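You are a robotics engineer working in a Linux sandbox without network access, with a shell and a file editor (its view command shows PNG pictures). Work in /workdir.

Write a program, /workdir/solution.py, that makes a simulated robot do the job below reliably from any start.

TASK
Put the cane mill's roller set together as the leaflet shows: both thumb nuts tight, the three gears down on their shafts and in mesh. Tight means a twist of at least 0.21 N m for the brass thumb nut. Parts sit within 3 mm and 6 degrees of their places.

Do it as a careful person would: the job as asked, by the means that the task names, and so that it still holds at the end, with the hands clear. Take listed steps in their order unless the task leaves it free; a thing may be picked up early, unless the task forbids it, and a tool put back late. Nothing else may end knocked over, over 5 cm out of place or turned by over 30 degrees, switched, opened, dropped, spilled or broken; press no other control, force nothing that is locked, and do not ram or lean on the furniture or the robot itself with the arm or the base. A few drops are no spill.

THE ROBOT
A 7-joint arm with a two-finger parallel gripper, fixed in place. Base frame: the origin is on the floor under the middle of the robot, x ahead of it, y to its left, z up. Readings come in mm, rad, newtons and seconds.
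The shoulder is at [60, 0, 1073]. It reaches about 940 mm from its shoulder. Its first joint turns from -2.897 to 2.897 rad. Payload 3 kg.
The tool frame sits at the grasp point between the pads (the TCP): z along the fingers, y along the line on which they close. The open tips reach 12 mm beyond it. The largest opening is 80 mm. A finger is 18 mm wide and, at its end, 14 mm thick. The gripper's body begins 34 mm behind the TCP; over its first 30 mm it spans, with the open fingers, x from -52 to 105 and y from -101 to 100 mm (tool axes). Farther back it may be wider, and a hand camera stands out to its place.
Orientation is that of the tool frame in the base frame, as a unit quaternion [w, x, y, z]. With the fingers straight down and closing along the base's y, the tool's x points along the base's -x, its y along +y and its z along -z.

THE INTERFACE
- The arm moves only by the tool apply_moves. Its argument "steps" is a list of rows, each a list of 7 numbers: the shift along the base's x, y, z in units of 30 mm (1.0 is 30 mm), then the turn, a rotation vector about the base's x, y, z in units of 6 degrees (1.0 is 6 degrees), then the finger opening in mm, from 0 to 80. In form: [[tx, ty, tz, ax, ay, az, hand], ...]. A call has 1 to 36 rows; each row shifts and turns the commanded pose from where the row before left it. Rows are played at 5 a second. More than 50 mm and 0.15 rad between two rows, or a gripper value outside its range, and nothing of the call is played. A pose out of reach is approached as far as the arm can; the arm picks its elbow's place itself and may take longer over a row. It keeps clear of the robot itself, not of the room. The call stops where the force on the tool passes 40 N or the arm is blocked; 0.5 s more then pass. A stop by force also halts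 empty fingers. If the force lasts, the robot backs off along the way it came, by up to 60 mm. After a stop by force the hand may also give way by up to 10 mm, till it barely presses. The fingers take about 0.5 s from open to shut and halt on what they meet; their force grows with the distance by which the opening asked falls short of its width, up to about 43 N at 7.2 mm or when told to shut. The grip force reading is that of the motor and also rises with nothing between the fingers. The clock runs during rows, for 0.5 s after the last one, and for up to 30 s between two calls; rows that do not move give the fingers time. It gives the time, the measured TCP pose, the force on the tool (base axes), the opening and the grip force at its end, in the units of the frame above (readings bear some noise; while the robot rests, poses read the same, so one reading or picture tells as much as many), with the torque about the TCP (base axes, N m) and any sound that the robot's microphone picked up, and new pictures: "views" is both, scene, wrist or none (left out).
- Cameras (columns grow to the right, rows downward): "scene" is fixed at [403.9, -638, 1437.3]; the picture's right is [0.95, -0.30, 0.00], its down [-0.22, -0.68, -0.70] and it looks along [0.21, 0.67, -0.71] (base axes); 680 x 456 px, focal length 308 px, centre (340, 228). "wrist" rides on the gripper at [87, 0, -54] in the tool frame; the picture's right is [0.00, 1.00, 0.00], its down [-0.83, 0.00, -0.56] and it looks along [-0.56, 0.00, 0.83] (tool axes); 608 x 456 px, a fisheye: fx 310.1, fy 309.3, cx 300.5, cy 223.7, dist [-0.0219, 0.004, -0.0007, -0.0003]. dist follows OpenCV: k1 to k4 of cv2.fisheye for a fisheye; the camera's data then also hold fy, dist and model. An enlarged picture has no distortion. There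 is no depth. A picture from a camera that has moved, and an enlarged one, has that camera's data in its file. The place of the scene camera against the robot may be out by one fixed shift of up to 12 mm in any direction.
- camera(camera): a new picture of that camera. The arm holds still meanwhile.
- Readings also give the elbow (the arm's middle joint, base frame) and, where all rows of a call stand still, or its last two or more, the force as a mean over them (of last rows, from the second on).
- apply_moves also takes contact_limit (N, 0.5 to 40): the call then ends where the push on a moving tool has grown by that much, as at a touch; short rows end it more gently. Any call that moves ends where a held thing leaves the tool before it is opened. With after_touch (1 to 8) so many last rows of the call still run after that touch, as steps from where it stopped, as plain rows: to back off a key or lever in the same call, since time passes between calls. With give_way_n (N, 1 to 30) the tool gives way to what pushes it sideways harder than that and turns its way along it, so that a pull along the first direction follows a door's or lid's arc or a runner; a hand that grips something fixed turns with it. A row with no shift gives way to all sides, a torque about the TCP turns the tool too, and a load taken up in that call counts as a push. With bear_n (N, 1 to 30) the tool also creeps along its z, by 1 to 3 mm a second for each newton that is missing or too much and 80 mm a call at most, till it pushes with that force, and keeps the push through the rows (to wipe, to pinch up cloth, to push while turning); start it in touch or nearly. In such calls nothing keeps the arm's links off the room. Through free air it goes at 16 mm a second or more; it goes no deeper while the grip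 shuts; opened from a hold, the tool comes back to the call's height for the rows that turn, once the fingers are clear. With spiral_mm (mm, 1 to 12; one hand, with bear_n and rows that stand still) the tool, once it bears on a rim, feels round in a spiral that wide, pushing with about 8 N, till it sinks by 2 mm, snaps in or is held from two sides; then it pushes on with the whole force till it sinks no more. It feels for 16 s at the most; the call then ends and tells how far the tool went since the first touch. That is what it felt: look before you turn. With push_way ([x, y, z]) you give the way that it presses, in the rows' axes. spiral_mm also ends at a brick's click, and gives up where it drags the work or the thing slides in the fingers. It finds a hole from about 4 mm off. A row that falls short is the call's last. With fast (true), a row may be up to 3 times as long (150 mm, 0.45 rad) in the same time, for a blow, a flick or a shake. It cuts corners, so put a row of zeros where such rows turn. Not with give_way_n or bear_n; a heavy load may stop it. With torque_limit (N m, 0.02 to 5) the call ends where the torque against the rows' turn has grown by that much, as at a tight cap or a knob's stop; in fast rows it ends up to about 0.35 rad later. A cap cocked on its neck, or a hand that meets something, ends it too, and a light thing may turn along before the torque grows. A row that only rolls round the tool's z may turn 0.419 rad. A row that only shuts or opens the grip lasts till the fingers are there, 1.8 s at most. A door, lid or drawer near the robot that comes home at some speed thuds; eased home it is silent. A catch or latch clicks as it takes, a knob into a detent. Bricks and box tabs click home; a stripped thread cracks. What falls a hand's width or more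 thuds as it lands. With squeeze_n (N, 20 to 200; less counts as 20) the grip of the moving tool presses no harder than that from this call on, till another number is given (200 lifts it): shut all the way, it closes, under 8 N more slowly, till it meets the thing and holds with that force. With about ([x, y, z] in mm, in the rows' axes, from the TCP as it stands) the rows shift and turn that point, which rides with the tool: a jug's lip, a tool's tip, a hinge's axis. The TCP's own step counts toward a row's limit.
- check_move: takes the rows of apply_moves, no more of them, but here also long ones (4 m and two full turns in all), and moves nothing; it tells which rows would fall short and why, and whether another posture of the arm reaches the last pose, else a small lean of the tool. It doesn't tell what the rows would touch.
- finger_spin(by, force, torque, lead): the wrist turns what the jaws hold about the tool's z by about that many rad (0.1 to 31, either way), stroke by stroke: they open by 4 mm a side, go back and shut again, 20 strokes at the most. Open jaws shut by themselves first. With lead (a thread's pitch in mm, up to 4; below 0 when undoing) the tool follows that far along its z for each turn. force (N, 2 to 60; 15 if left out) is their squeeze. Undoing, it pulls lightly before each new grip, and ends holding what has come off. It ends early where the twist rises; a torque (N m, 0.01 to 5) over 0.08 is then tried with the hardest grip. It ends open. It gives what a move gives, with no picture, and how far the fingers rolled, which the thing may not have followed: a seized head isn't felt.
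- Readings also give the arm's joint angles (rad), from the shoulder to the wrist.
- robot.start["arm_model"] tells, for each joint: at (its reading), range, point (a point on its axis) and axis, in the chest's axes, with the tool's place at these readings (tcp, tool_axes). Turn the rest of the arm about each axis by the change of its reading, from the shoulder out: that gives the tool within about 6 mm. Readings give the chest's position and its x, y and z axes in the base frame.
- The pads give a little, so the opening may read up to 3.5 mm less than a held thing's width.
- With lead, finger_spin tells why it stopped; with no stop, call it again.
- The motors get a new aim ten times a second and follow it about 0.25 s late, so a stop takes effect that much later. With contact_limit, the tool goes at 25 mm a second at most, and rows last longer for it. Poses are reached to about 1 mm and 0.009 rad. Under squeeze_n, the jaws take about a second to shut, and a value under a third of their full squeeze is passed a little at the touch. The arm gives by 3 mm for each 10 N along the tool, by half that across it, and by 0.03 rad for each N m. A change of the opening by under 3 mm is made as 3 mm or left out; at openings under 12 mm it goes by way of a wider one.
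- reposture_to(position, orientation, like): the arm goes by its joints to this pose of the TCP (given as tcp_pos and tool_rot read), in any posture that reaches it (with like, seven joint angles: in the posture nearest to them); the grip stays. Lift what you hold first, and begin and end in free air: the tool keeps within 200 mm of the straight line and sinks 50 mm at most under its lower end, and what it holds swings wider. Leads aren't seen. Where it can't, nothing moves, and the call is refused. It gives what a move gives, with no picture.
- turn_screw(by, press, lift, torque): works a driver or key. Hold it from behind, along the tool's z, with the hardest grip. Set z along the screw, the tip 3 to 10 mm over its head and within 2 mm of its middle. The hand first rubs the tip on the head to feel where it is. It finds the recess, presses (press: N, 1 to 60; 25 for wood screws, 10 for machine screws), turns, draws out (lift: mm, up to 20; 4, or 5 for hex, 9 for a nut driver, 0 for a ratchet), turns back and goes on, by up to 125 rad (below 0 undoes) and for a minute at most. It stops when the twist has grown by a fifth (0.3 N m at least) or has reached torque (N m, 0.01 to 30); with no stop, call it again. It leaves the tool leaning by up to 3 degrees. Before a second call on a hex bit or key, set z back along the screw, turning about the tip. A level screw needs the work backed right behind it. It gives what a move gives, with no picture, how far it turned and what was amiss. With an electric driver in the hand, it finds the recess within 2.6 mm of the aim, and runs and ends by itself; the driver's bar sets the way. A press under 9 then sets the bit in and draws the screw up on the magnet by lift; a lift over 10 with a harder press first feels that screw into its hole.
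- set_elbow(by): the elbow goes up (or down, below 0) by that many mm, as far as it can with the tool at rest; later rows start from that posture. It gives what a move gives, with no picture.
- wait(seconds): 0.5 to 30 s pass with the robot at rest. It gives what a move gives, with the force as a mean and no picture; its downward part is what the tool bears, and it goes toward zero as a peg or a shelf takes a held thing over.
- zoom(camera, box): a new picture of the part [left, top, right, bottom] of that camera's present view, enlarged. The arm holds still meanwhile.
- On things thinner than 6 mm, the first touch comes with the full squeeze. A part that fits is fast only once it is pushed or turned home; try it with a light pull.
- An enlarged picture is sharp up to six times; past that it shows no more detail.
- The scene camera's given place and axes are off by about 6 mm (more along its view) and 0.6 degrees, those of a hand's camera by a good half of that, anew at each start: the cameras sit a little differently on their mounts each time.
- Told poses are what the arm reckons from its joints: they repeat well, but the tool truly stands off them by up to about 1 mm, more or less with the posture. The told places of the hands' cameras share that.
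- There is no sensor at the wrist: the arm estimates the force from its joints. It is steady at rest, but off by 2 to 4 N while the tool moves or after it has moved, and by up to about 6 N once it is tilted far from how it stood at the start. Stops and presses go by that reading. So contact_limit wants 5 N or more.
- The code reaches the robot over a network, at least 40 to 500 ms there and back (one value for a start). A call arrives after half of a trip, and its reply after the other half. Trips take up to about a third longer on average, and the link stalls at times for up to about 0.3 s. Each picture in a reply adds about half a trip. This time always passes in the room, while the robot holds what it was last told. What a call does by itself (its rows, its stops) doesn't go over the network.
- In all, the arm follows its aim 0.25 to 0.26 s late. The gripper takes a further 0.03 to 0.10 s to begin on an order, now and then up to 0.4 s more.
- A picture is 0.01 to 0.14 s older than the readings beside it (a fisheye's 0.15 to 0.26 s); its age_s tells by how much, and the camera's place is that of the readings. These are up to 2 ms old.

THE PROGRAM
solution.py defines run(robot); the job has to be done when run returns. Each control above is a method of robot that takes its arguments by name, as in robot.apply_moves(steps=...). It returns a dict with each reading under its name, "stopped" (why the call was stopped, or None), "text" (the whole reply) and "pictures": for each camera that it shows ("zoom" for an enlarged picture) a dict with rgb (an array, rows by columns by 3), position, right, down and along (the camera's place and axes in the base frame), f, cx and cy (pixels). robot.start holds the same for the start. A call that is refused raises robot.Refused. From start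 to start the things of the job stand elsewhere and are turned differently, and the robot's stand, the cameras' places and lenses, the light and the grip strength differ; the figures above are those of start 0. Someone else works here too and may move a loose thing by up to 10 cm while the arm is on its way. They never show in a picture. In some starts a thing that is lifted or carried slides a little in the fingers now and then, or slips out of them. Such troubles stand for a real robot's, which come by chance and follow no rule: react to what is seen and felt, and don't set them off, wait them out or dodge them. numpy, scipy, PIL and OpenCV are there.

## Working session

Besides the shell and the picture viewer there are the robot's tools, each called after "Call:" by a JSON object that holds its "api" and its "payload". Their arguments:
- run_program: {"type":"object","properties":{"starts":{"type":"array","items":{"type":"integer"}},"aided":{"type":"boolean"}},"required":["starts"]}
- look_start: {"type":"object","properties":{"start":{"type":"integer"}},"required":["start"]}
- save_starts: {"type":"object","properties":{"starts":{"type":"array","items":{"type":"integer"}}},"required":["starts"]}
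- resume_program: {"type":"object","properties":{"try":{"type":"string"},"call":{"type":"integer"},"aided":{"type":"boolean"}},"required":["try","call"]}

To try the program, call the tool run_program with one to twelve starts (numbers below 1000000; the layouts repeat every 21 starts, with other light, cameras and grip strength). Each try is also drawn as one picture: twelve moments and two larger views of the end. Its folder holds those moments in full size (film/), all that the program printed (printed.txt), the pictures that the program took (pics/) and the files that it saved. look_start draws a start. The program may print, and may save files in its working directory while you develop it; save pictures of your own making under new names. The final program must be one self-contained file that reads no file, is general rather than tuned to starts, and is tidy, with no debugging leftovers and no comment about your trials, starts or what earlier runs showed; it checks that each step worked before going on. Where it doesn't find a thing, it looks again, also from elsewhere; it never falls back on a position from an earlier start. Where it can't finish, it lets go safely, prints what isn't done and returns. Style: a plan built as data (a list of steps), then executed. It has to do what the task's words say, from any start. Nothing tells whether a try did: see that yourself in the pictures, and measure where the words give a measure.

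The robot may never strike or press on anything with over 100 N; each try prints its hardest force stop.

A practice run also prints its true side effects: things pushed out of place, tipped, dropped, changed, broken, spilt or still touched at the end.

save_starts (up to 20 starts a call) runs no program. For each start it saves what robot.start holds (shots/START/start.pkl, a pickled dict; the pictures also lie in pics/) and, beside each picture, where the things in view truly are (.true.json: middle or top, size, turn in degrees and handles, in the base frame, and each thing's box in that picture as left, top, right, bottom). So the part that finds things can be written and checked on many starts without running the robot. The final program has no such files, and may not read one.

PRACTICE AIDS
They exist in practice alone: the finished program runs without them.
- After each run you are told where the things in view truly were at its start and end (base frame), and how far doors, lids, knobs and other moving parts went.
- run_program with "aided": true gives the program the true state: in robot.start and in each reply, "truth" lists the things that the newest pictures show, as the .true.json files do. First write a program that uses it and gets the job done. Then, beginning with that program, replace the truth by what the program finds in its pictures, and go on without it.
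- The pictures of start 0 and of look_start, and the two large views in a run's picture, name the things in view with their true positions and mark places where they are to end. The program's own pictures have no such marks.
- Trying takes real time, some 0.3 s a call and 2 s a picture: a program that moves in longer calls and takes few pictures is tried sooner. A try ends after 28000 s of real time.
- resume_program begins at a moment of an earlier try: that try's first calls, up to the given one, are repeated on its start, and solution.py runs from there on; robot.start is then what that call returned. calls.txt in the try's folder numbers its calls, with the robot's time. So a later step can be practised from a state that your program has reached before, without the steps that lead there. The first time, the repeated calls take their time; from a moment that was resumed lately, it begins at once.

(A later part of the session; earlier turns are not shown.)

```bash
cd /workdir; awk '/===== first small gear/,0' runs/049_start623/log.txt | cut -c1-230 | head -44
```

```text
t886 v129 carry_out ===== first small gear done; call 571 cpu 159 rss 335 dq 3
t900 v130 sight small gear [441.55 283.77 743.98] yaw -28.0 tilt 0.0 sg/0:0.78 sg/0:0.65 sg/0:0.65
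t903 v131 sight small gear [441.62 283.87 744.03] yaw -28.0 tilt 0.0 sg/0:0.79 sg/0:0.66 sg/0:0.66
t903 v131 approach lean0 tw15 d400 lasting True op38
t906 v131 play {'contact_limit': 10} [441.2 283.8 770.1] F[-1.2 -2.5  1.9] op38.2 g0  
t907 v131 play {'squeeze_n': 200} [441.2 283.6 770. ] F[-0.8 -3.8  1.3] op24.1 g41  
t909 v132 measure [-0.42 -0.   25.7 ] slant 0.1 moved 0.28 m0.84,0.84
t915 v132 play {} [ 352.3  548.4 1001.2] F[-0.3 -0.8  0.3] op0.0 g30  stopped in row 18: the held thing left the tool; the commanded pose is now the measured on
t915 v132 follow_frame TROUBLE the arm was stopped: stopped in row 18: the held thing left the tool; the commanded pose is now the measured one m
t916 EXTRA ['heard: thud'] ['stopped', 'text', 'heard', 'pictures']
t920 v132 play {'contact_limit': 20} [ 352.   548.5 1046.7] F[-1.9 -1.9 -1. ] op32.0 g0  
t930 v135 search small gear missing 0 ['[231.83 712.24 766.74] yaw 155.9 tilt 174.5']
t930 v135 recover 
t966 v139 sight small gear [232.21 711.90 767.56] yaw 155.9 tilt 173.6 sg/174:0.70 sg/174:0.69 sg/174:0.69
t972 v140 sight small gear [232.20 711.93 767.55] yaw 155.9 tilt 173.6 sg/174:0.72 sg/174:0.72 sg/180:0.70
t972 v140 approach lean47 tw69 d696 lasting False op64
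t976 v140 play {'contact_limit': 10} [229.7 712.5 769.1] F[-2.3 -1.2 -0.9] op64.0 g0  
t977 v140 play {'squeeze_n': 200} [229.7 712.4 769.2] F[-1.8 -1.2 -1.3] op49.5 g41  
t981 v141 measure [ 0.42 -0.01  2.96] slant 127.9 moved 0.01 m0.91,0.91
t995 v142 measure [-1.79 -0.03  5.82] slant 129.9 moved 3.62 m0.65,0.80
t997 EXTRA ["out of reach, approached as far as the arm can: row 1 (row 1: the arm would meet the robot's body; short by 17.0 mm and 0.035 rad)"] ['stopped', 'text', 'out of reach, approached as far as the arm can', 'pictures']
t997 EXTRA ["out of reach, approached as far as the arm can: row 1 (row 1: the arm would meet the robot's body; short by 17.0 mm and 0.035 rad)"] ['stopped', 'text', 'out of reach, approached as far as the arm can', 'pictures']
t998 EXTRA ["out of reach, approached as far as the arm can: row 1 (row 1: the arm would meet the robot's body; short by 17.0 mm and 0.035 rad)"] ['stopped', 'text', 'out of reach, approached as far as the arm can', 'pictures']
t998 v142 set_down TROUBLE the arm fell short of a pose m
t1002 v142 play {'contact_limit': 20} [185.8 493.2 852.5] F[-2.7 -0.1 -5.6] op49.5 g41  
t1008 v142 reposture True[1.141, -0.279, 0.028, 2.197, 0.002, 1.222, 0.0]
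t1008 v142 recover 
t1020 EXTRA ["out of reach, approached as far as the arm can: row 11 (row 11: the arm would meet the robot's body; short by 13.0 mm and 0.052 rad)"] ['stopped', 'text', 'out of reach, approached as far as the arm can', 'pictures']
t1021 EXTRA ["out of reach, approached as far as the arm can: row 1 (row 1: the arm would meet the robot's body; short by 12.0 mm and 0.052 rad)"] ['stopped', 'text', 'out of reach, approached as far as the arm can', 'pictures']
t1022 EXTRA ["out of reach, approached as far as the arm can: row 1 (row 1: the arm would meet the robot's body; short by 12.0 mm and 0.052 rad)"] ['stopped', 'text', 'out of reach, approached as far as the arm can', 'pictures']
t1022 v142 set_down TROUBLE the arm fell short of a pose m
t1026 v142 play {'contact_limit': 20} [185.3 491.2 867.5] F[-2.9 -1.2 -3. ] op49.5 g41  
t1031 v142 reposture True[1.134, -0.278, 0.035, 2.192, 0.012, 1.229, 0.0]
t1031 v142 recover 
t1043 EXTRA ["out of reach, approached as far as the arm can: row 11 (row 11: the arm would meet the robot's body; short by 12.0 mm and 0.052 rad)"] ['stopped', 'text', 'out of reach, approached as far as the arm can', 'pictures']
t1044 EXTRA ["out of reach, approached as far as the arm can: row 1 (row 1: the arm would meet the robot's body; short by 12.0 mm and 0.052 rad)"] ['stopped', 'text', 'out of reach, approached as far as the arm can', 'pictures']
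t1045 EXTRA ["out of reach, approached as far as the arm can: row 1 (row 1: the arm would meet the robot's body; short by 12.0 mm and 0.052 rad)"] ['stopped', 'text', 'out of reach, approached as far as the arm can', 'pictures']
t1045 v142 set_down TROUBLE the arm fell short of a pose m
t1049 v142 play {'contact_limit': 20} [185.8 491.3 867.4] F[-1.2 -0.3 -3.7] op49.5 g41  
t1055 v142 reposture True[1.134, -0.279, 0.033, 2.194, 0.012, 1.225, -0.005]
t1055 v142 recover 
t1067 EXTRA ["out of reach, approached as far as the arm can: row 11 (row 11: the arm would meet the robot's body; short by 13.0 mm and 0.052 rad)"] ['stopped', 'text', 'out of reach, approached as far as the arm can', 'pictures']
t1068 EXTRA ["out of reach, approached as far as the arm can: row 1 (row 1: the arm would meet the robot's body; short by 13.0 mm and 0.052 rad)"] ['stopped', 'text', 'out of reach, approached as far as the arm can', 'pictures']
t1069 EXTRA ["out of reach, approached as far as the arm can: row 1 (row 1: the arm would meet the robot's body; short by 12.0 mm and 0.052 rad)"] ['stopped', 'text', 'out of reach, approached as far as the arm can', 'pictures']
```

```bash
cd /workdir && awk '/===== bearing plate/,/===== first thumb/' runs/049_start622/log.txt | cut -c1-190 | head -48
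```

```text
t304 v56 carry_out ===== bearing plate done; call 188 cpu 93 rss 334 dq -16
t312 v57 sight thumb nut [165.85 748.29 739.86] yaw -0.2 tilt 0.0 tn/0:0.77 tn/1:0.66 bb/0:0.51
t315 v58 sight thumb nut [165.84 748.30 739.85] yaw -0.5 tilt 0.0 tn/0:0.78 tn/1:0.69 tn/1:0.68
t315 v58 approach lean0 tw48 d677 lasting True op44
t318 v58 play {'contact_limit': 10} [166.8 747.9 755.2] F[-0.8 -0.4  2. ] op43.8 g0  
t320 v58 play {'squeeze_n': 200} [166.7 747.9 755.3] F[-0.5 -0.7  1.7] op29.4 g26  
t322 v59 measure [-0.89  0.01 15.23] slant -0.1 moved 0.22 m0.83,0.84
t330 v60 follow_frame [533.59 463.29 739.87] yaw 74.1 tilt 0.0 sh0.77
t330 v61 measure [-0.89 -0.02 15.35] slant -0.1 moved 0.12 m0.79,0.79
t335 v62 measure [-0.89 -0.02 15.34] slant -0.1 moved 0.01 m0.76,0.76
t337 v62 play {'contact_limit': 6.5} [558.4 550.7 876.3] F[-0.2 -0.2  1.6] op28.9 g25  TOUCH
t337 v62 lower to -2.0: [-0.47  0.21  6.89]
t342 v62 roll [557.3 553.  874.4] F[-0.3  4.2  0.7] M[ 0.07 -0.15  0.03] op28.9 g24 miss 0.3 
t343 v62 play {'contact_limit': 6.5} [557.3 553.  874.4] F[-0.7  2.2  0.4] op28.9 g24  TOUCH
t344 v62 play {'contact_limit': 6.5} [557.3 552.9 874.4] F[-0.2  2.6  0.8] op28.9 g24  TOUCH
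t344 v62 held_fast True
t352 v62 play {'squeeze_n': 22} [556.8 551.5 875.8] F[-0.8  5.9  0.2] op29.2 g21  
t355 v62 roll [558.2 552.7 874.8] F[ 1.6 10.6  0.9] M[-0.16 -0.05  0.09] op28.9 g20 miss 0.4 
t362 v62 play {'squeeze_n': 22} [556.3 550.8 874.6] F[-3.5  1.8  0.7] op29.2 g20  
t365 v62 roll [559.  552.  873.8] F[5.  9.9 1.1] M[-0.34  0.07  0.  ] op28.9 g19 miss 0.4 
t373 v62 play {'squeeze_n': 22} [557.  551.9 874.3] F[-3.5  0.3  0.2] op29.2 g21  
t376 v62 roll [557.8 552.5 873.5] F[ 2.3  5.9 -0.2] M[0.   0.06 0.09] op28.9 g20 miss 0.5 
t383 v62 play {'squeeze_n': 22} [557.4 552.  873.6] F[-0.3  4.  -0.1] op29.2 g20  
t386 v62 roll [557.9 552.8 872.4] F[ 1.2  7.6 -0.4] M[-0.03  0.   -0.07] op28.9 g20 miss 0.3 
t393 v62 play {'squeeze_n': 22} [557.2 551.4 872. ] F[-0.5  3.1 -0.2] op29.2 g21  
t396 v62 roll [558.7 552.3 871. ] F[-0.2  6.4  0.6] M[ 0.12 -0.19  0.  ] op28.9 g20 miss 0.4 
t403 v62 play {'squeeze_n': 22} [557.3 551.4 870.2] F[-1.2  4.1  0.7] op29.2 g21  
t406 v62 roll [556.7 554.1 869.6] F[-0.9  7.6 -0.1] M[ 0.18 -0.05  0.03] op29.6 g21 miss 0.9 
t414 v62 play {'squeeze_n': 22} [556.7 550.6 870.5] F[-3.7  0.1  0.2] op29.0 g21  
t417 v62 roll [557.3 553.9 871.9] F[-1.6  7.5  0.4] M[ 0.29 -0.2   0.09] op29.6 g22 miss 0.6 
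t424 v62 play {'squeeze_n': 200} [557.7 550.7 870.9] F[-1.  2.  0.] op28.9 g26  
t426 v62 play {'torque_limit': 0.23} [557.2 550.5 870.9] F[-0.6 -0.6  0.7] op28.9 g26  M[-0.01  0.   -0.14] stopped in row 3: the torque grew by the amount asked; the commanded pose is now t
t426 v62 resists True
t426 v62 play {'squeeze_n': 22} [557.2 550.5 870.9] F[0.3 0.7 0.2] op28.9 g26  
t430 v62 roll [556.2 555.9 871.8] F[ 3.  11.8  0.6] M[ 0.24 -0.11  0.28] op29.2 g26 miss 0.4 
t437 v62 play {'squeeze_n': 200} [558.2 550.  870.1] F[-0.5  1.5  0.8] op29.0 g26  
t439 v62 play {'torque_limit': 0.23} [557.3 549.9 870.3] F[-0.9  1.1 -0.2] op28.7 g26  M[ 0.19 -0.1   0.03] stopped in row 4: the torque grew by the amount asked; the commanded pose is now t
t439 v62 resists True
t440 v62 play {'squeeze_n': 22} [557.3 549.9 870.3] F[-0.9 -0.8 -0.2] op28.7 g26  
t442 v62 play {} [558.  555.4 871.3] F[ 0.1 -0.2  0.4] op0.0 g21  stopped in row 8: the held thing left the tool; the commanded pose is now the measured one
t442 v62 roll [558.  555.4 871.3] F[ 0.1 -0.2  0.4] M[ 0.07 -0.02 -0.04] op0.0 g21 miss 0.0 
t447 v62 play {'contact_limit': 20} [558.6 555.3 917.1] F[-1.  -0.8 -2.6] op40.0 g0  
t447 v62 recover 
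t464 v65 follow_frame [527.89 444.12 739.87] yaw 72.0 tilt 0.0 sh0.64
t464 v65 nut_on TROUBLE the nut does not show on its stud m0.37
t469 v65 play {'contact_limit': 20} [ 558.6  444.  1032.6] F[-0.3  0.1 -1.6] op40.0 g0  
t469 v65 recover 
t482 v67 nut_on [-0.64  1.41 -0.45] m0.73
```

```bash
cd /workdir; wc -l src/*; cat build.sh
```

```text
   100 src/10_head.py
   270 src/20_shapes.py
   271 src/30_vision.py
   179 src/40_find.py
   183 src/50_arm.py
   353 src/60_scene.py
   175 src/70_grips.py
   274 src/75_hand.py
   340 src/80_fitter.py
  2145 total
#!/bin/bash
cd /workdir; cat src/[1-8]*.py "$@" > solution.py; python3 -c "import ast;ast.parse(open('solution.py').read())" && wc -l solution.py
```

```bash
cd /workdir; cat src/75_hand.py
```

```text
# ---------------------------------------------------------------- taking, holding and letting go

SLID, SWUNG = (0.04, 0.3, 2, 0.004, 0.001, 0.03), (3, 0.3, 2, 0.01, 0.1, 0.05)
SOFT_GRIP, NUT_GRIP, FULL_GRIP = 20, 22, 200
STIRS = (2.2, 3.0, 3.8, 3.0, 4.5)
WOUND_UP, STROKE, NUT_OPENING = 180 * DEG, 265 * DEG, 40.0


def followed(tool, shape, before, after):
    """The tool's pose moved along with a part; the turn of a round part about its own axis is left out."""
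    if shape is not PLATE:
        after = pose(after[:3, 3], swing(before[:3, 2], after[:3, 2]) @ before[:3, :3])
    return after @ inverse(before) @ tool


def centred(shape, hold):
    """A part's pose in the tool's axes once the pads have squared it up between them."""
    line = hold @ pose((0, TAB_Y, 0)) if shape is PLATE else hold
    point = line[:3, 3] + line[:3, 2] * ((PAD_MIDDLE * UP - line[:3, 3]) @ line[:3, 2])
    if shape is PLATE:
        squared = swing(hold[:3, 1], EY * np.sign(hold[1, 1]))
    else:
        squared = swing(hold[:3, 2], unit(hold[:3, 2] * (1, 0, 1)))
    return pose(point * (1, 0, 1), squared) @ pose(-point) @ hold


class Hand:
    """Takes parts, keeps track of how they sit in the fingers, and lets them go."""

    def __init__(self, scene):
        self.scene, self.arm = scene, scene.arm
        self.grip, self.shunned = None, []

    def sight(self, part, views, within):
        """Measures a loose part again with one more view, and tells it from its look-alikes."""
        scene, expected = self.scene, part.shape
        views.append(self.arm.look(part.middle, expected.size + within + 6))
        blockers = scene.things(but=part)
        found = [reading for shape in scene.unfitted(next(kind for kind in KINDS if expected in kind))
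                 for reading in readings(shape, part.pose, views, within, blockers, scene.level)]
        # A bush has all the outline of a nut, and a bore besides.
        worth, shape, where = max(found, key=lambda reading: scene.likelihood(*reading) + 0.04 * (reading[1] is expected)
                                  + 0.08 * (reading[1] is BUSH))
        if worth < (FAINT if expected in ROLLERS or part.lying else 0.49):
            scene.doubt(part)
            raise Trouble(f'the {expected.name} was not where it had been')
        part.shape, part.pose = shape, where
        if shape is not expected:
            raise Trouble(f'what was taken for a {expected.name} is a {shape.name}')
        sunk = scene.support(part.middle) - where[2, 3]
        if abs(sunk) < 2 and tilt(where) < 1 * DEG:
            part.pose = fit(shape, shifted(levelled(where), sunk * UP), views, RESTING, 1.5, blockers).pose

    def approach(self, shape, seat):
        """Brings the open fingers just short of a part of that kind; gives the part and the pose to take it in."""
        scene, arm = self.scene, self.arm
        if not any(part.shape is shape for part in scene.loose):
            scene.search(shape)
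        parts = [part for part in scene.loose if part.shape is shape]
        if not parts:
            raise Trouble(f'no {shape.name} was found')
        parts, views = [part for part in parts if scene.on_frame(part)] or parts, []
        for _ in range(4):
            part, grip, opening = choose_grip(scene, parts, seat, self.shunned)
            if grip is None:
                scene.doubt(part)
                raise Trouble(f'there is no way to take the {shape.name}')
            self.grip, parts, planned = grip, [part], part.pose
            if tilt(planned) > 10 * DEG and shape is not PLATE and len(views) < 3:
                # From the pose to take it in, a part that is not upright may show end on or edge on.
                views = scene.look_round(part.middle, 140 + 2 * shape.size, shape.size + 45)
            scene.travel(backed(planned @ self.grip.tool, HOVER), opening)
            self.sight(part, views, 14)
            tool = followed(planned @ self.grip.tool, shape, planned, part.pose)
            as_planned = shape in ROLLERS or part.pose[:3, 2] @ planned[:3, 2] > np.cos(8 * DEG)
            if as_planned and awkwardness(arm, tool) + crowding(scene, tool, self.grip.girth, opening, part) < np.inf:
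                break
        arm.reach(backed(tool, CLOSE_UP))
        self.sight(part, views, 4)
        tool = followed(planned @ self.grip.tool, shape, planned, part.pose)
        if arm.miss(tool)[1] > 12 * DEG:
            raise Trouble(f'the {shape.name} lies otherwise than it seemed')
        return part, tool

    def take(self, shape, seat):
        scene, arm = self.scene, self.arm
        part, tool = self.approach(shape, seat)
        opening = arm.hand
        arm.go(tool, stride=8, contact_limit=10)
        if arm.miss(tool)[0] < 3.5:
            arm.set_opening(0, squeeze_n=FULL_GRIP)
        if not self.gripping():
            self.shunned.append(tool)
            arm.set_opening(opening)
            arm.reach(backed(tool, HOVER))
            scene.follow_trays(part.middle)
            raise Trouble(f'the fingers did not get round the {shape.name}')
        scene.loose.remove(part)
        scene.held = Part(shape, centred(shape, inverse(arm.tool) @ part.pose))
        if part.lying and self.grip.lasting and shape in ROLLERS:
            return self.raise_roller()
        purchase = self.purchase()
        arm.reach(shifted(arm.aim, 30 * UP), stride=10)
        self.measure()
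        if self.purchase() < 0.5 * purchase:
            self.lower(part.pose, -3)
            self.let_go(opening)
            raise Trouble(f'the {shape.name} nearly slid out of the fingers')

    def purchase(self):
        """How far the part reaches in between the fingers."""
        held = self.scene.held
        return FINGERTIP - carry(held.pose, held.shape.cloud)[:, 2].min()

    def gripping(self):
        return self.arm.hand == 0 and -5.2 < self.arm.opening - self.grip.width < 1.6

    def measure(self, sway=10 * DEG):
        """Finds how the part sits in the fingers now; gives how far its foot has moved there."""
        arm, held = self.arm, self.scene.held
        view = arm.look(carry(arm.tool, held.middle if sway < 1 else (0, 0, 30)), held.shape.size + 10 + 20 * sway)
        if not self.gripping():
            raise Trouble(f'the {held.shape.name} left the fingers')
        start, pads, closing = view.tool @ held.pose, view.tool @ pose(PAD_MIDDLE * UP), view.tool[:3, 1]
        across = unit(np.cross(closing, UP))
        axes = np.array([across, closing, np.cross(across, closing)]).T
        slid, _ = best_of(held.shape, [view], [start], np.outer(np.arange(-32, 15), axes[:, 2]), 1.5)
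        swings = [pads @ spun(angle, EY) @ inverse(pads) @ start for angle in span(sway, 2.5 * DEG)]
        swung, _ = best_of(held.shape, [view], swings, square_grid(9, 1.5) @ axes[:, [0, 2, 1]].T, 1.5)
        matches = [fit(held.shape, guess, [view], freedom, 2, axes=axes) for guess, freedom in ((slid, SLID), (swung, SWUNG))]
        worths = [merit(held.shape, match, [view], (), least=24) for match in matches]
        if max(worths) < 0.5 and sway < 1:
            return self.measure(100 * DEG)
        if max(worths) < 0.38:
            raise Trouble(f'the {held.shape.name} could not be made out in the fingers')
        has_swung = np.linalg.norm(matches[1].pose[:3, 2] - start[:3, 2]) > 2.5 * DEG
        best = matches[int(worths[1] > worths[0] + (0.07 if has_swung else 0.15))]
        before, held.pose = held.pose, inverse(view.tool) @ best.pose
        return float(np.linalg.norm((held.pose - before)[:3, 3]))

    def raise_roller(self):
        """Tips a lying roller up over its foot, then lets it swing in a soft grip till it hangs in line with the fingers."""
        scene, arm = self.scene, self.arm
        arm.set_opening(0, squeeze_n=SOFT_GRIP)
        toward_foot = -(arm.aim @ scene.held.pose)[:3, 2] * (1, 1, 0)
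        for lead in (55, 25, 0):
            way = [arm.drawn_in(shifted(arm.aim, share * lead * toward_foot + rise * UP))
                   for share, rise in ((0.4, 45), (1, 75), (1, 110))]
            if all(scene.hand_gaps(tool, self.grip.width).min() > 10 for tool in way):
                break
        arm.reach(*way, stride=8)
        self.measure(100 * DEG)
        yaw = arm.bearing(arm.aim[:3, 3]) + np.clip(arm.attitude(arm.aim)[2], -70 * DEG, 110 * DEG)
        for height in (150, 180, 210, 240, 270):
            start, pitch = arm.drawn_in(upright_tool((*arm.aim[:2, 3], scene.level + height), yaw), 620), 0.0
            if all(scene.room(start @ spun(angle, EY), 20) > CLEARANCE for angle in span(MOST_LEAN, MOST_LEAN / 3)):
                break
        scene.travel(start)
        for _ in range(5):
            arm.wait(1.0)
            self.measure(40 * DEG)
            foot = -scene.held.pose[:3, 2]
            slant = np.arctan2(foot[0], foot[2])
            if abs(slant) < 7 * DEG or abs(pitch) == MOST_LEAN:
                break
            pitch = np.clip(pitch + slant, -MOST_LEAN, MOST_LEAN)
            arm.reach(start @ spun(pitch, EY))
        arm.set_opening(0, squeeze_n=FULL_GRIP)
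        arm.reach(start)
        self.measure()

    def tool_for(self, goal, height=0.0):
        return shifted(goal @ inverse(self.scene.held.pose), height * UP)

    def over(self, goal, height):
        """The pose that has the part's foot at a height over its goal, with the tool turned as it is."""
        arm = self.arm
        return pose(goal[:3, 3] + height * UP - arm.tool[:3, :3] @ self.scene.held.pose[:3, 3], arm.aim[:3, :3])

    def lower(self, goal, height, limit=6.5, stride=2.0):
        """Lowers the part to a height over its goal or till it bears; gives the height that it has reached."""
        self.arm.go(self.over(goal, height), stride=stride, contact_limit=limit)
        return self.height_over(goal)

    def sink(self, goal, depth):
        """Lowers the part to a height over its goal, and stirs it under a light push where it catches on a rim."""
        height = self.lower(goal, depth)
        for radius in STIRS:
            if height < depth + 2:
                return
            self.arm.stir(self.over(goal, height - 2.5), radius)
            height = self.lower(goal, depth)
        if height > depth + 2:
            raise Trouble(f'the {self.scene.held.shape.name} caught on a rim')

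    def height_over(self, goal):
        if not self.gripping():
            raise Trouble(f'the {self.scene.held.shape.name} left the fingers')
        return (self.arm.tool @ self.scene.held.pose - goal)[2, 3]

    def wound(self, foot, twist):
        """The pose for gripping a nut with its foot at that place, with the wrist wound up so far."""
        return upright_tool(foot + (HANDLES[NUT][1] + FINGERTIP) * UP, self.arm.bearing(foot) + twist)

    def held_fast(self):
        """Whether the part in the fingers withstands a light pull."""
        arm = self.arm
        start, end = arm.tool, shifted(arm.aim, 8 * UP)
        for _ in range(2):
            arm.go(end, stride=1.5, contact_limit=6.5)
        return (arm.tool - start)[2, 3] < 3.5

    def pinch_nut(self, squeeze):
        self.arm.set_opening(0, squeeze_n=squeeze)
        if not self.gripping():
            raise Trouble('the nut is not between the fingers')

    def stroke(self, drop):
        """Turns the nut through the wrist's range and opens.  The soft grip slips on it once it is well tight."""
        self.pinch_nut(NUT_GRIP)
        stopped = self.arm.roll(STROKE, drop)
        self.arm.set_opening(NUT_OPENING)
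        if stopped:
            raise Trouble(f'the wrist was stopped: {stopped}')

    def resists(self, twist):
        """Whether the nut bears that twist.  The wrist first takes up its own slack."""
        arm = self.arm
        arm.roll(5 * DEG)
        self.pinch_nut(FULL_GRIP)
        stopped = arm.play([arm.aim @ spun(k * 3 * DEG) for k in range(1, 6)], torque_limit=twist)
        return 'torque' in (stopped or '')

    def let_go(self, opening, back=HOVER):
        """Opens the fingers and backs off; gives the part, which is now a loose one."""
        scene, arm = self.scene, self.arm
        part = Part(scene.held.shape, arm.tool @ scene.held.pose)
        arm.set_opening(opening)
        scene.held = None
        scene.loose.append(part)
        arm.reach(backed(arm.aim, back), stride=15)
        return part

    def set_down(self):
        """Puts the part on a clear spot, where it can be taken in a better grip."""
        scene, shape = self.scene, self.scene.held.shape
        choice = choose_goal(scene, bench_goals(scene, self.grip.lasting), self.grip.width)
        if choice is None:
            raise Trouble(f'there is no place to set the {shape.name} down')
        goal, opening = choice
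        scene.travel(self.tool_for(goal, 30))
        self.measure()
        self.arm.reach(self.tool_for(goal, 10))
        self.lower(goal, -min(9, scene.hand_gaps(self.tool_for(goal), opening).min()))
        part = self.let_go(opening)
        if shape in SMALL_PARTS and not part.lying:
            part.pose = flat(*part.middle[:2], scene.support(part.middle))

    def recover(self):
        """After any trouble: gets clear of the work, and looks for a part that has left the fingers."""
        scene, arm = self.scene, self.arm
        arm.wait(1.0)
        arm.aim, place = arm.tool, arm.tool[:3, 3]
        lost = scene.held if not self.gripping() else None
        if lost:
            scene.held = None
        if arm.hand == 0 and not scene.held:
            arm.set_opening(self.grip.width + 8)
        arm.go(arm.drawn_in(shifted(arm.aim, 45 * UP)), stride=10, contact_limit=20)
        scene.unwind()
        if lost:
            scene.search(lost.shape, place)
```

```bash
cd /workdir; cat src/80_fitter.py
```

```text
# ---------------------------------------------------------------- fitting the parts

SEATED = 3.5
NUT_DROP, NUT_TWIST = 1.25 * STROKE / (2 * np.pi), 0.23
TAPS = [1.2 * level(angle * DEG) for angle in (0, 180, 90, 270, 45, 225)]
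STRADDLE, SQUARE_PLAY = 20.0, 6 * DEG
ATTEMPTS = 8


class Fitter:
    """Carries out the steps of the plan."""

    def __init__(self, robot):
        self.arm = Arm(robot)
        self.scene = Scene(self.arm)
        self.hand = Hand(self.scene)
        self.troubled = False

    def carry_out(self, step):
        """Tells whether a step has worked.  After a trouble it is begun again, after every second one with a fresh grip."""
        for attempt in range(ATTEMPTS):
            try:
                if self.troubled:
                    self.hand.recover()
                else:
                    self.scene.unwind()
                if attempt % 2 == 0 and self.scene.held:
                    self.hand.set_down()
                step.action(self, step)
                self.troubled = False
                return True
            except Exception as trouble:
                print(f'{step.name}: {trouble}')
                self.troubled = True
        return False

    # Finding the places

    def fitted_on(self, step, shapes):
        """The index of the fitted part of those kinds that is nearest to the step's seat."""
        fitted = self.scene.fitted
        return min((k for k in range(len(fitted)) if fitted[k][0] in shapes), key=lambda k: apart(fitted[k][1], step.seat))

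    def remeasure(self, index, middle, half):
        """Measures a fitted part again from a view of the spot at that height on it; gives its pose."""
        scene = self.scene
        shape, where = scene.fitted[index]
        view = self.arm.look(carry(scene.frame @ where, middle * UP), half)
        blockers = scene.assembly()[:index + 1] + scene.assembly()[index + 2:] + scene.in_hand(view.tool)
        match = locate(shape, scene.frame @ levelled(where), [view], 6, np.pi, blockers=blockers)
        if match.share > 0.55 and match.count > 20:
            scene.fitted[index] = shape, inverse(scene.frame) @ match.pose
        return scene.frame @ scene.fitted[index][1]

    def goals(self, step):
        """The poses in which a part would do on its seat."""
        seat = self.scene.frame @ step.seat
        if step.shape in GEARS:
            square = self.scene.frame @ self.scene.fitted[self.fitted_on(step, ROLLERS)][1]
            seat = flat(*square[:2, 3], seat[2, 3], heading(square[:3, 0]))
        if step.shape is BUSH:
            seat = shifted(seat, BUSH_BODY * UP)
        if step.shape is NUT:
            return [(0, pose(seat[:3, 3], (self.hand.wound(seat[:3, 3], WOUND_UP) @ self.scene.held.pose)[:3, :3]))]
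        return [(0, seat @ turned) for turned in all_round(1 if step.shape is PLATE else 4 if step.shape in GEARS else 36)]

    def goal_for(self, step):
        """The goal and the opening to let go with; None if the part has to be taken in another grip."""
        hold = self.scene.held.pose
        askew = (step.shape in (NUT, BUSH) and lean_of(hold) > 3 * DEG
                 or step.shape is NUT and np.linalg.norm(hold[:2, 3]) > 1.5)
        if self.hand.grip.lasting and not askew:
            return choose_goal(self.scene, self.goals(step), self.hand.grip.width)
        return None

    def fetch(self, step):
        """Takes a part and brings it within sight of its seat; gives its goal and the opening to let go with."""
        scene, hand = self.scene, self.hand
        for _ in range(4):
            if not scene.held:
                hand.take(step.shape, scene.frame @ step.seat)
            choice = self.goal_for(step)
            if choice:
                mark = carry(scene.frame, (*step.seat[:2, 3], ROLLER_FOOT + ROLLER_LENGTH))
                scene.follow_frame(hand.tool_for(choice[0]), mark if step.shape in (BUSH, *GEARS) else None)
                if step.shape in (BUSH, *GEARS):
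                    self.remeasure(self.fitted_on(step, ROLLERS), ROLLER_LENGTH - 7, 18)
                if step.shape is SMALL_GEAR:
                    self.remeasure(self.fitted_on(step, [LARGE_GEAR]), GEAR_THICK, 42)
                hand.measure()
                choice = self.goal_for(step)
            if choice:
                return choice
            hand.set_down()
        raise Trouble(f'no grip on the {step.shape.name} reaches its seat')

    # Feeling the way in

    def bring(self, goal, height):
        self.scene.travel(self.hand.tool_for(goal, height))
        self.line_up(goal, height)

    def line_up(self, goal, height):
        """Makes up for how the part has slid in the fingers on its way to a height over its goal."""
        for _ in range(2):
            if self.hand.measure() < 0.4:
                break
            self.arm.reach(self.hand.tool_for(goal, height))

    def feel_in(self, goal, depth, spiral, beyond=SEATED):
        """Lowers the part to a height over its goal.  Where it catches, it taps round, then feels in a spiral."""
        arm, hand = self.arm, self.hand
        height = hand.lower(goal, depth - beyond)
        for count, aside in enumerate(TAPS):
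            if height < depth + SEATED:
                return
            hand.lower(shifted(goal, aside), height + 2)
            if count % 3 == 0 and hand.measure() > 0.8:
                arm.go(hand.tool_for(shifted(goal, aside), hand.height_over(goal)), contact_limit=10)
            height = hand.lower(shifted(goal, aside), depth - beyond, limit=6.5 + count)
        if height > depth + SEATED:
            hand.lower(goal, height + 1)
            arm.play([arm.aim] * 2, bear_n=spiral, spiral_mm=2.5, push_way=[0, 0, -1])
            height = hand.lower(goal, depth - beyond)
        if height > depth + SEATED:
            raise Trouble(f'the {self.scene.held.shape.name} caught {height:.0f} mm over its seat')

    def confirm(self, step, goal, part):
        """Looks at a part that was let go on its seat, and counts it as fitted if it is down there."""
        scene, shape = self.scene, step.shape
        view = self.arm.look(carry(goal, shape.middle), shape.size + 12)
        blockers, play = scene.things(but=part), 3 * DEG if shape in (*ROLLERS, PLATE) else 0.001
        starts = [goal @ pose(axes=turn(way)) for way in square_grid(play, 1.5 * DEG)]
        guess, _ = best_of(shape, [view], starts, np.outer(np.arange(-2, 36), UP), 1.5, blockers)
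        match = fit(shape, guess, [view], (0.2, 0.2, 3, play, play, 0.1), 2.5, blockers)
        if merit(shape, match, [view], blockers) < 0.42 or apart(match.pose, goal) > 4:
            raise Trouble(f'the {shape.name} does not show on its seat')
        part.pose = match.pose
        if (match.pose - goal)[2, 3] > SEATED:
            raise Trouble(f'the {shape.name} is not down on its seat')
        scene.loose.remove(part)
        yaw = heading((goal if shape is PLATE else match.pose)[:3, 0])
        scene.fitted.append((shape, inverse(scene.frame) @ flat(*goal[:3, 3], yaw)))

    def finish(self, step, goal, opening):
        if self.hand.lower(goal, -9, limit=8) < -6.5:
            raise Trouble(f'the {step.shape.name} found nothing to rest on')
        self.confirm(step, goal, self.hand.let_go(opening))

    # The actions

    def take_stock(self, step):
        scene = self.scene
        views = scene.find_frame()
        scene.find_corner(views)
        scene.find_leaflet(views)
        scene.calibrate()
        scene.find_corner(views)
        views += scene.survey(*SURVEYS[0][1])
        scene.find_leaflet(views)
        scene.take_stock(views, scene.frame[:3, 3], 680)
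        scene.find_trays(views)

    def stand_roller(self, step):
        goal, opening = self.fetch(step)
        alone = not self.scene.fitted
        self.bring(goal, 45 if alone else ROLLER_LENGTH + 15)
        if self.hand.lower(goal, 17, limit=9, stride=5) > 21:
            raise Trouble('the roller met something on its way down')
        self.line_up(goal, 17)
        self.feel_in(goal, 0, spiral=10)
        self.finish(step, goal, opening)

    def lay_plate(self, step):
        goal, opening = self.fetch(step)
        self.bring(goal, 40)
        self.feel_in(goal, 0, spiral=8)
        self.finish(step, goal, opening)

    def thread_bush(self, step):
        """Slides a bush down its shaft and into the plate as far as the fingertips allow, and lets it go there."""
        goal, opening = self.fetch(step)
        shaft = self.scene.frame @ self.scene.fitted[self.fitted_on(step, ROLLERS)][1]
        over_shaft = pose((*shaft[:2, 3], goal[2, 3]), goal[:3, :3])
        self.bring(over_shaft, 33)
        self.feel_in(over_shaft, 16, spiral=6)
        self.hand.sink(over_shaft, 4)
        self.hand.sink(goal, max(-4.5, FINGERTIP - self.scene.held.pose[2, 3] - 0.5))
        return self.hand.let_go(opening, BUSH_HEIGHT + 4)

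    def press_bush(self, step):
        """Presses a bush home with the fingertips on its flange, one to each side of the shaft."""
        scene, arm = self.scene, self.arm
        seat = scene.frame @ step.seat
        down = [part for part in scene.loose if part.shape is BUSH and np.linalg.norm((part.pose - seat)[:3, 3]) < SEATED]
        part = down[0] if down else self.thread_bush(step)
        tips = carry(pose(axes=arm.aim[:3, :3]), (-np.clip(100 * arm.aim[2, 0], -PAD_HALF, PAD_HALF), 0, FINGERTIP))
        home = pose(seat[:3, 3] + BUSH_HEIGHT * UP - tips, arm.aim[:3, :3])
        arm.reach(shifted(home, max(part.pose[2, 3] - seat[2, 3] + 4, 10) * UP), opening=STRADDLE, stride=10)
        for push in (10, 20, 28):
            arm.go(shifted(home, -12 * UP), stride=0.9, contact_limit=push)
            height = (arm.tool - home)[2, 3]
            if height < 2.8:
                break
        part.pose = shifted(seat, (height - 1) * UP)
        arm.reach(shifted(home, HOVER * UP), stride=15)
        if height > SEATED + 1:
            raise Trouble('the bush does not go home')
        self.confirm(step, seat, part)

    def turn_gear(self, step, goal):
        """Turns a gear with its roller till its teeth face the gaps of the large one; gives its new goal.

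        If the hand has room for that, the square ends in line with the frame.
        """
        scene, hand = self.scene, self.hand
        yaw = heading(scene.frame[:3, 0])
        if step.shape is SMALL_GEAR:
            driver = scene.fitted[self.fitted_on(step, [LARGE_GEAR])][1]
            yaw -= wrap(heading(driver[:3, 0]), np.pi / 2) * LARGE_GEAR.teeth / SMALL_GEAR.teeth
        angle = wrap(yaw - heading(goal[:3, 0]), np.pi / 2)
        if not choose_goal(scene, [(0, goal @ spun(angle))], hand.grip.width):
            angle = wrap(angle, 2 * np.pi / step.shape.teeth)
        for beyond in (np.sign(angle) * SQUARE_PLAY, 0):
            self.arm.go(hand.tool_for(goal @ spun(angle + beyond), GEAR_THICK + 1.5))
        return goal @ spun(angle)

    def mesh_gear(self, step):
        """Sets a gear on its square, turns it while it is still above the other gears, and lowers it."""
        hand = self.hand
        goal, opening = self.fetch(step)
        self.bring(goal, 25)
        hand.lower(goal, 20)
        self.feel_in(goal, GEAR_THICK + 1, spiral=8, beyond=0)
        if step.shape is LARGE_GEAR or hand.height_over(goal) > GEAR_THICK / 2:
            goal = self.turn_gear(step, goal)
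        self.feel_in(goal, 0, spiral=10)
        self.finish(step, goal, opening)

    def start_nut(self, step):
        """Sets a nut on its stud and gives it a first turn; gives the place of its foot once the thread has taken it."""
        scene, arm, hand = self.scene, self.arm, self.hand
        goal, _ = self.fetch(step)
        self.bring(goal, 12)
        height = hand.lower(goal, -2, stride=1.2)
        if not 2 < height < 9:
            raise Trouble('the nut did not meet its stud')
        arm.go(shifted(arm.aim, -UP))
        arm.roll(STROKE, NUT_DROP)
        if not hand.held_fast():
            raise Trouble('the thread did not take the nut')
        arm.set_opening(NUT_OPENING)
        scene.held = None
        scene.fitted.append((NUT, step.seat))
        return goal[:3, 3] + (height - NUT_DROP) * UP

    def run_down(self, step, foot):
        """Turns a nut that stands between the open fingers till it has twice borne the twist; tells whether it has."""
        hand, borne = self.hand, 0
        seat = (self.scene.frame @ step.seat)[2, 3]
        for height in np.arange(max(foot[2] - seat, 0), -7 * NUT_DROP, -NUT_DROP):
            self.arm.wind(hand.wound(np.r_[foot[:2], seat + max(height, 0)], WOUND_UP))
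            borne += height <= 0 and hand.resists(NUT_TWIST)
            hand.stroke(np.clip(height, 0, NUT_DROP))
            if borne == 2:
                return True
        return False

    def nut_on(self, step):
        """Looks at a nut on its stud from two sides; gives the place of its foot."""
        scene, views = self.scene, []
        seat = scene.frame @ step.seat
        for twist in (-85 * DEG, 95 * DEG):
            scene.travel(backed(self.hand.wound(seat[:3, 3], twist), HOVER), NUT_OPENING)
            views.append(self.arm.look(carry(seat, NUT.middle), 40))
        blockers = scene.assembly()[:-1]
        match = locate(NUT, seat, views, 14, freedom=ANY_LEVEL, blockers=blockers, heights=(0, 2, 4, 6))
        if merit(NUT, match, views, blockers) < 0.42:
            scene.follow_frame(self.arm.aim)
            raise Trouble('the nut does not show on its stud')
        return match.pose[:3, 3]

    def screw_nut(self, step):
        """Runs a nut down till it bears the twist and is seen to sit on the plate."""
        scene, arm = self.scene, self.arm
        firm = scene.fitted[-1][1] is not step.seat and self.run_down(step, self.start_nut(step))
        for _ in range(3):
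            foot = self.nut_on(step)
            if firm and foot[2] < (scene.frame @ step.seat)[2, 3] + 2.5:
                return
            tool = self.hand.wound(foot, 95 * DEG)
            arm.reach(backed(tool, CLOSE_UP))
            arm.go(tool, stride=8, contact_limit=10)
            firm = self.run_down(step, foot)
        if not firm:
            scene.fitted.pop()
            scene.loose.append(Part(NUT, pose(foot)))
        raise Trouble('the nut does not come tight')

    def withdraw(self, step):
        """Sets down what is still in the fingers and takes the hand clear."""
        scene, arm = self.scene, self.arm
        if scene.held:
            self.hand.set_down()
        if scene.frame is not None:
            scene.travel(arm.station(arm.bearing(scene.frame[:3, 3]), 450, scene.level + 330), opening=80)


# ---------------------------------------------------------------- the plan

Step = namedtuple('Step', 'name action shape seat', defaults=(None, None))
GEAR_FOOT = ROLLER_FOOT + ROUND_TOP

PLAN = [
    Step('find the frame and the parts', Fitter.take_stock),
    Step('large roller', Fitter.stand_roller, LARGE_ROLLER, flat(*SHAFTS[0], ROLLER_FOOT)),
    Step('first small roller', Fitter.stand_roller, SMALL_ROLLER, flat(*SHAFTS[1], ROLLER_FOOT)),
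    Step('second small roller', Fitter.stand_roller, SMALL_ROLLER, flat(*SHAFTS[2], ROLLER_FOOT)),
    Step('bearing plate', Fitter.lay_plate, PLATE, flat(0, 0, POST_TOP)),
    Step('first thumb nut', Fitter.screw_nut, NUT, flat(*POSTS[0], POST_TOP + PLATE_THICK)),
    Step('second thumb nut', Fitter.screw_nut, NUT, flat(*POSTS[1], POST_TOP + PLATE_THICK)),
    Step('bush of the large roller', Fitter.press_bush, BUSH, flat(*SHAFTS[0], POST_TOP)),
    Step('bush of the first small roller', Fitter.press_bush, BUSH, flat(*SHAFTS[1], POST_TOP)),
    Step('bush of the second small roller', Fitter.press_bush, BUSH, flat(*SHAFTS[2], POST_TOP)),
    Step('large gear', Fitter.mesh_gear, LARGE_GEAR, flat(*SHAFTS[0], GEAR_FOOT)),
    Step('first small gear', Fitter.mesh_gear, SMALL_GEAR, flat(*SHAFTS[1], GEAR_FOOT)),
    Step('second small gear', Fitter.mesh_gear, SMALL_GEAR, flat(*SHAFTS[2], GEAR_FOOT)),
]
WITHDRAWAL = Step('take the hand clear', Fitter.withdraw)


def run(robot):
    fitter, left = Fitter(robot), list(PLAN)
    while left and fitter.carry_out(left[0]):
        left.pop(0)
    if not fitter.carry_out(WITHDRAWAL):
        left.append(WITHDRAWAL)
    print('Not done: ' + ', '.join(step.name for step in left) if left else 'The roller set is assembled.')
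```

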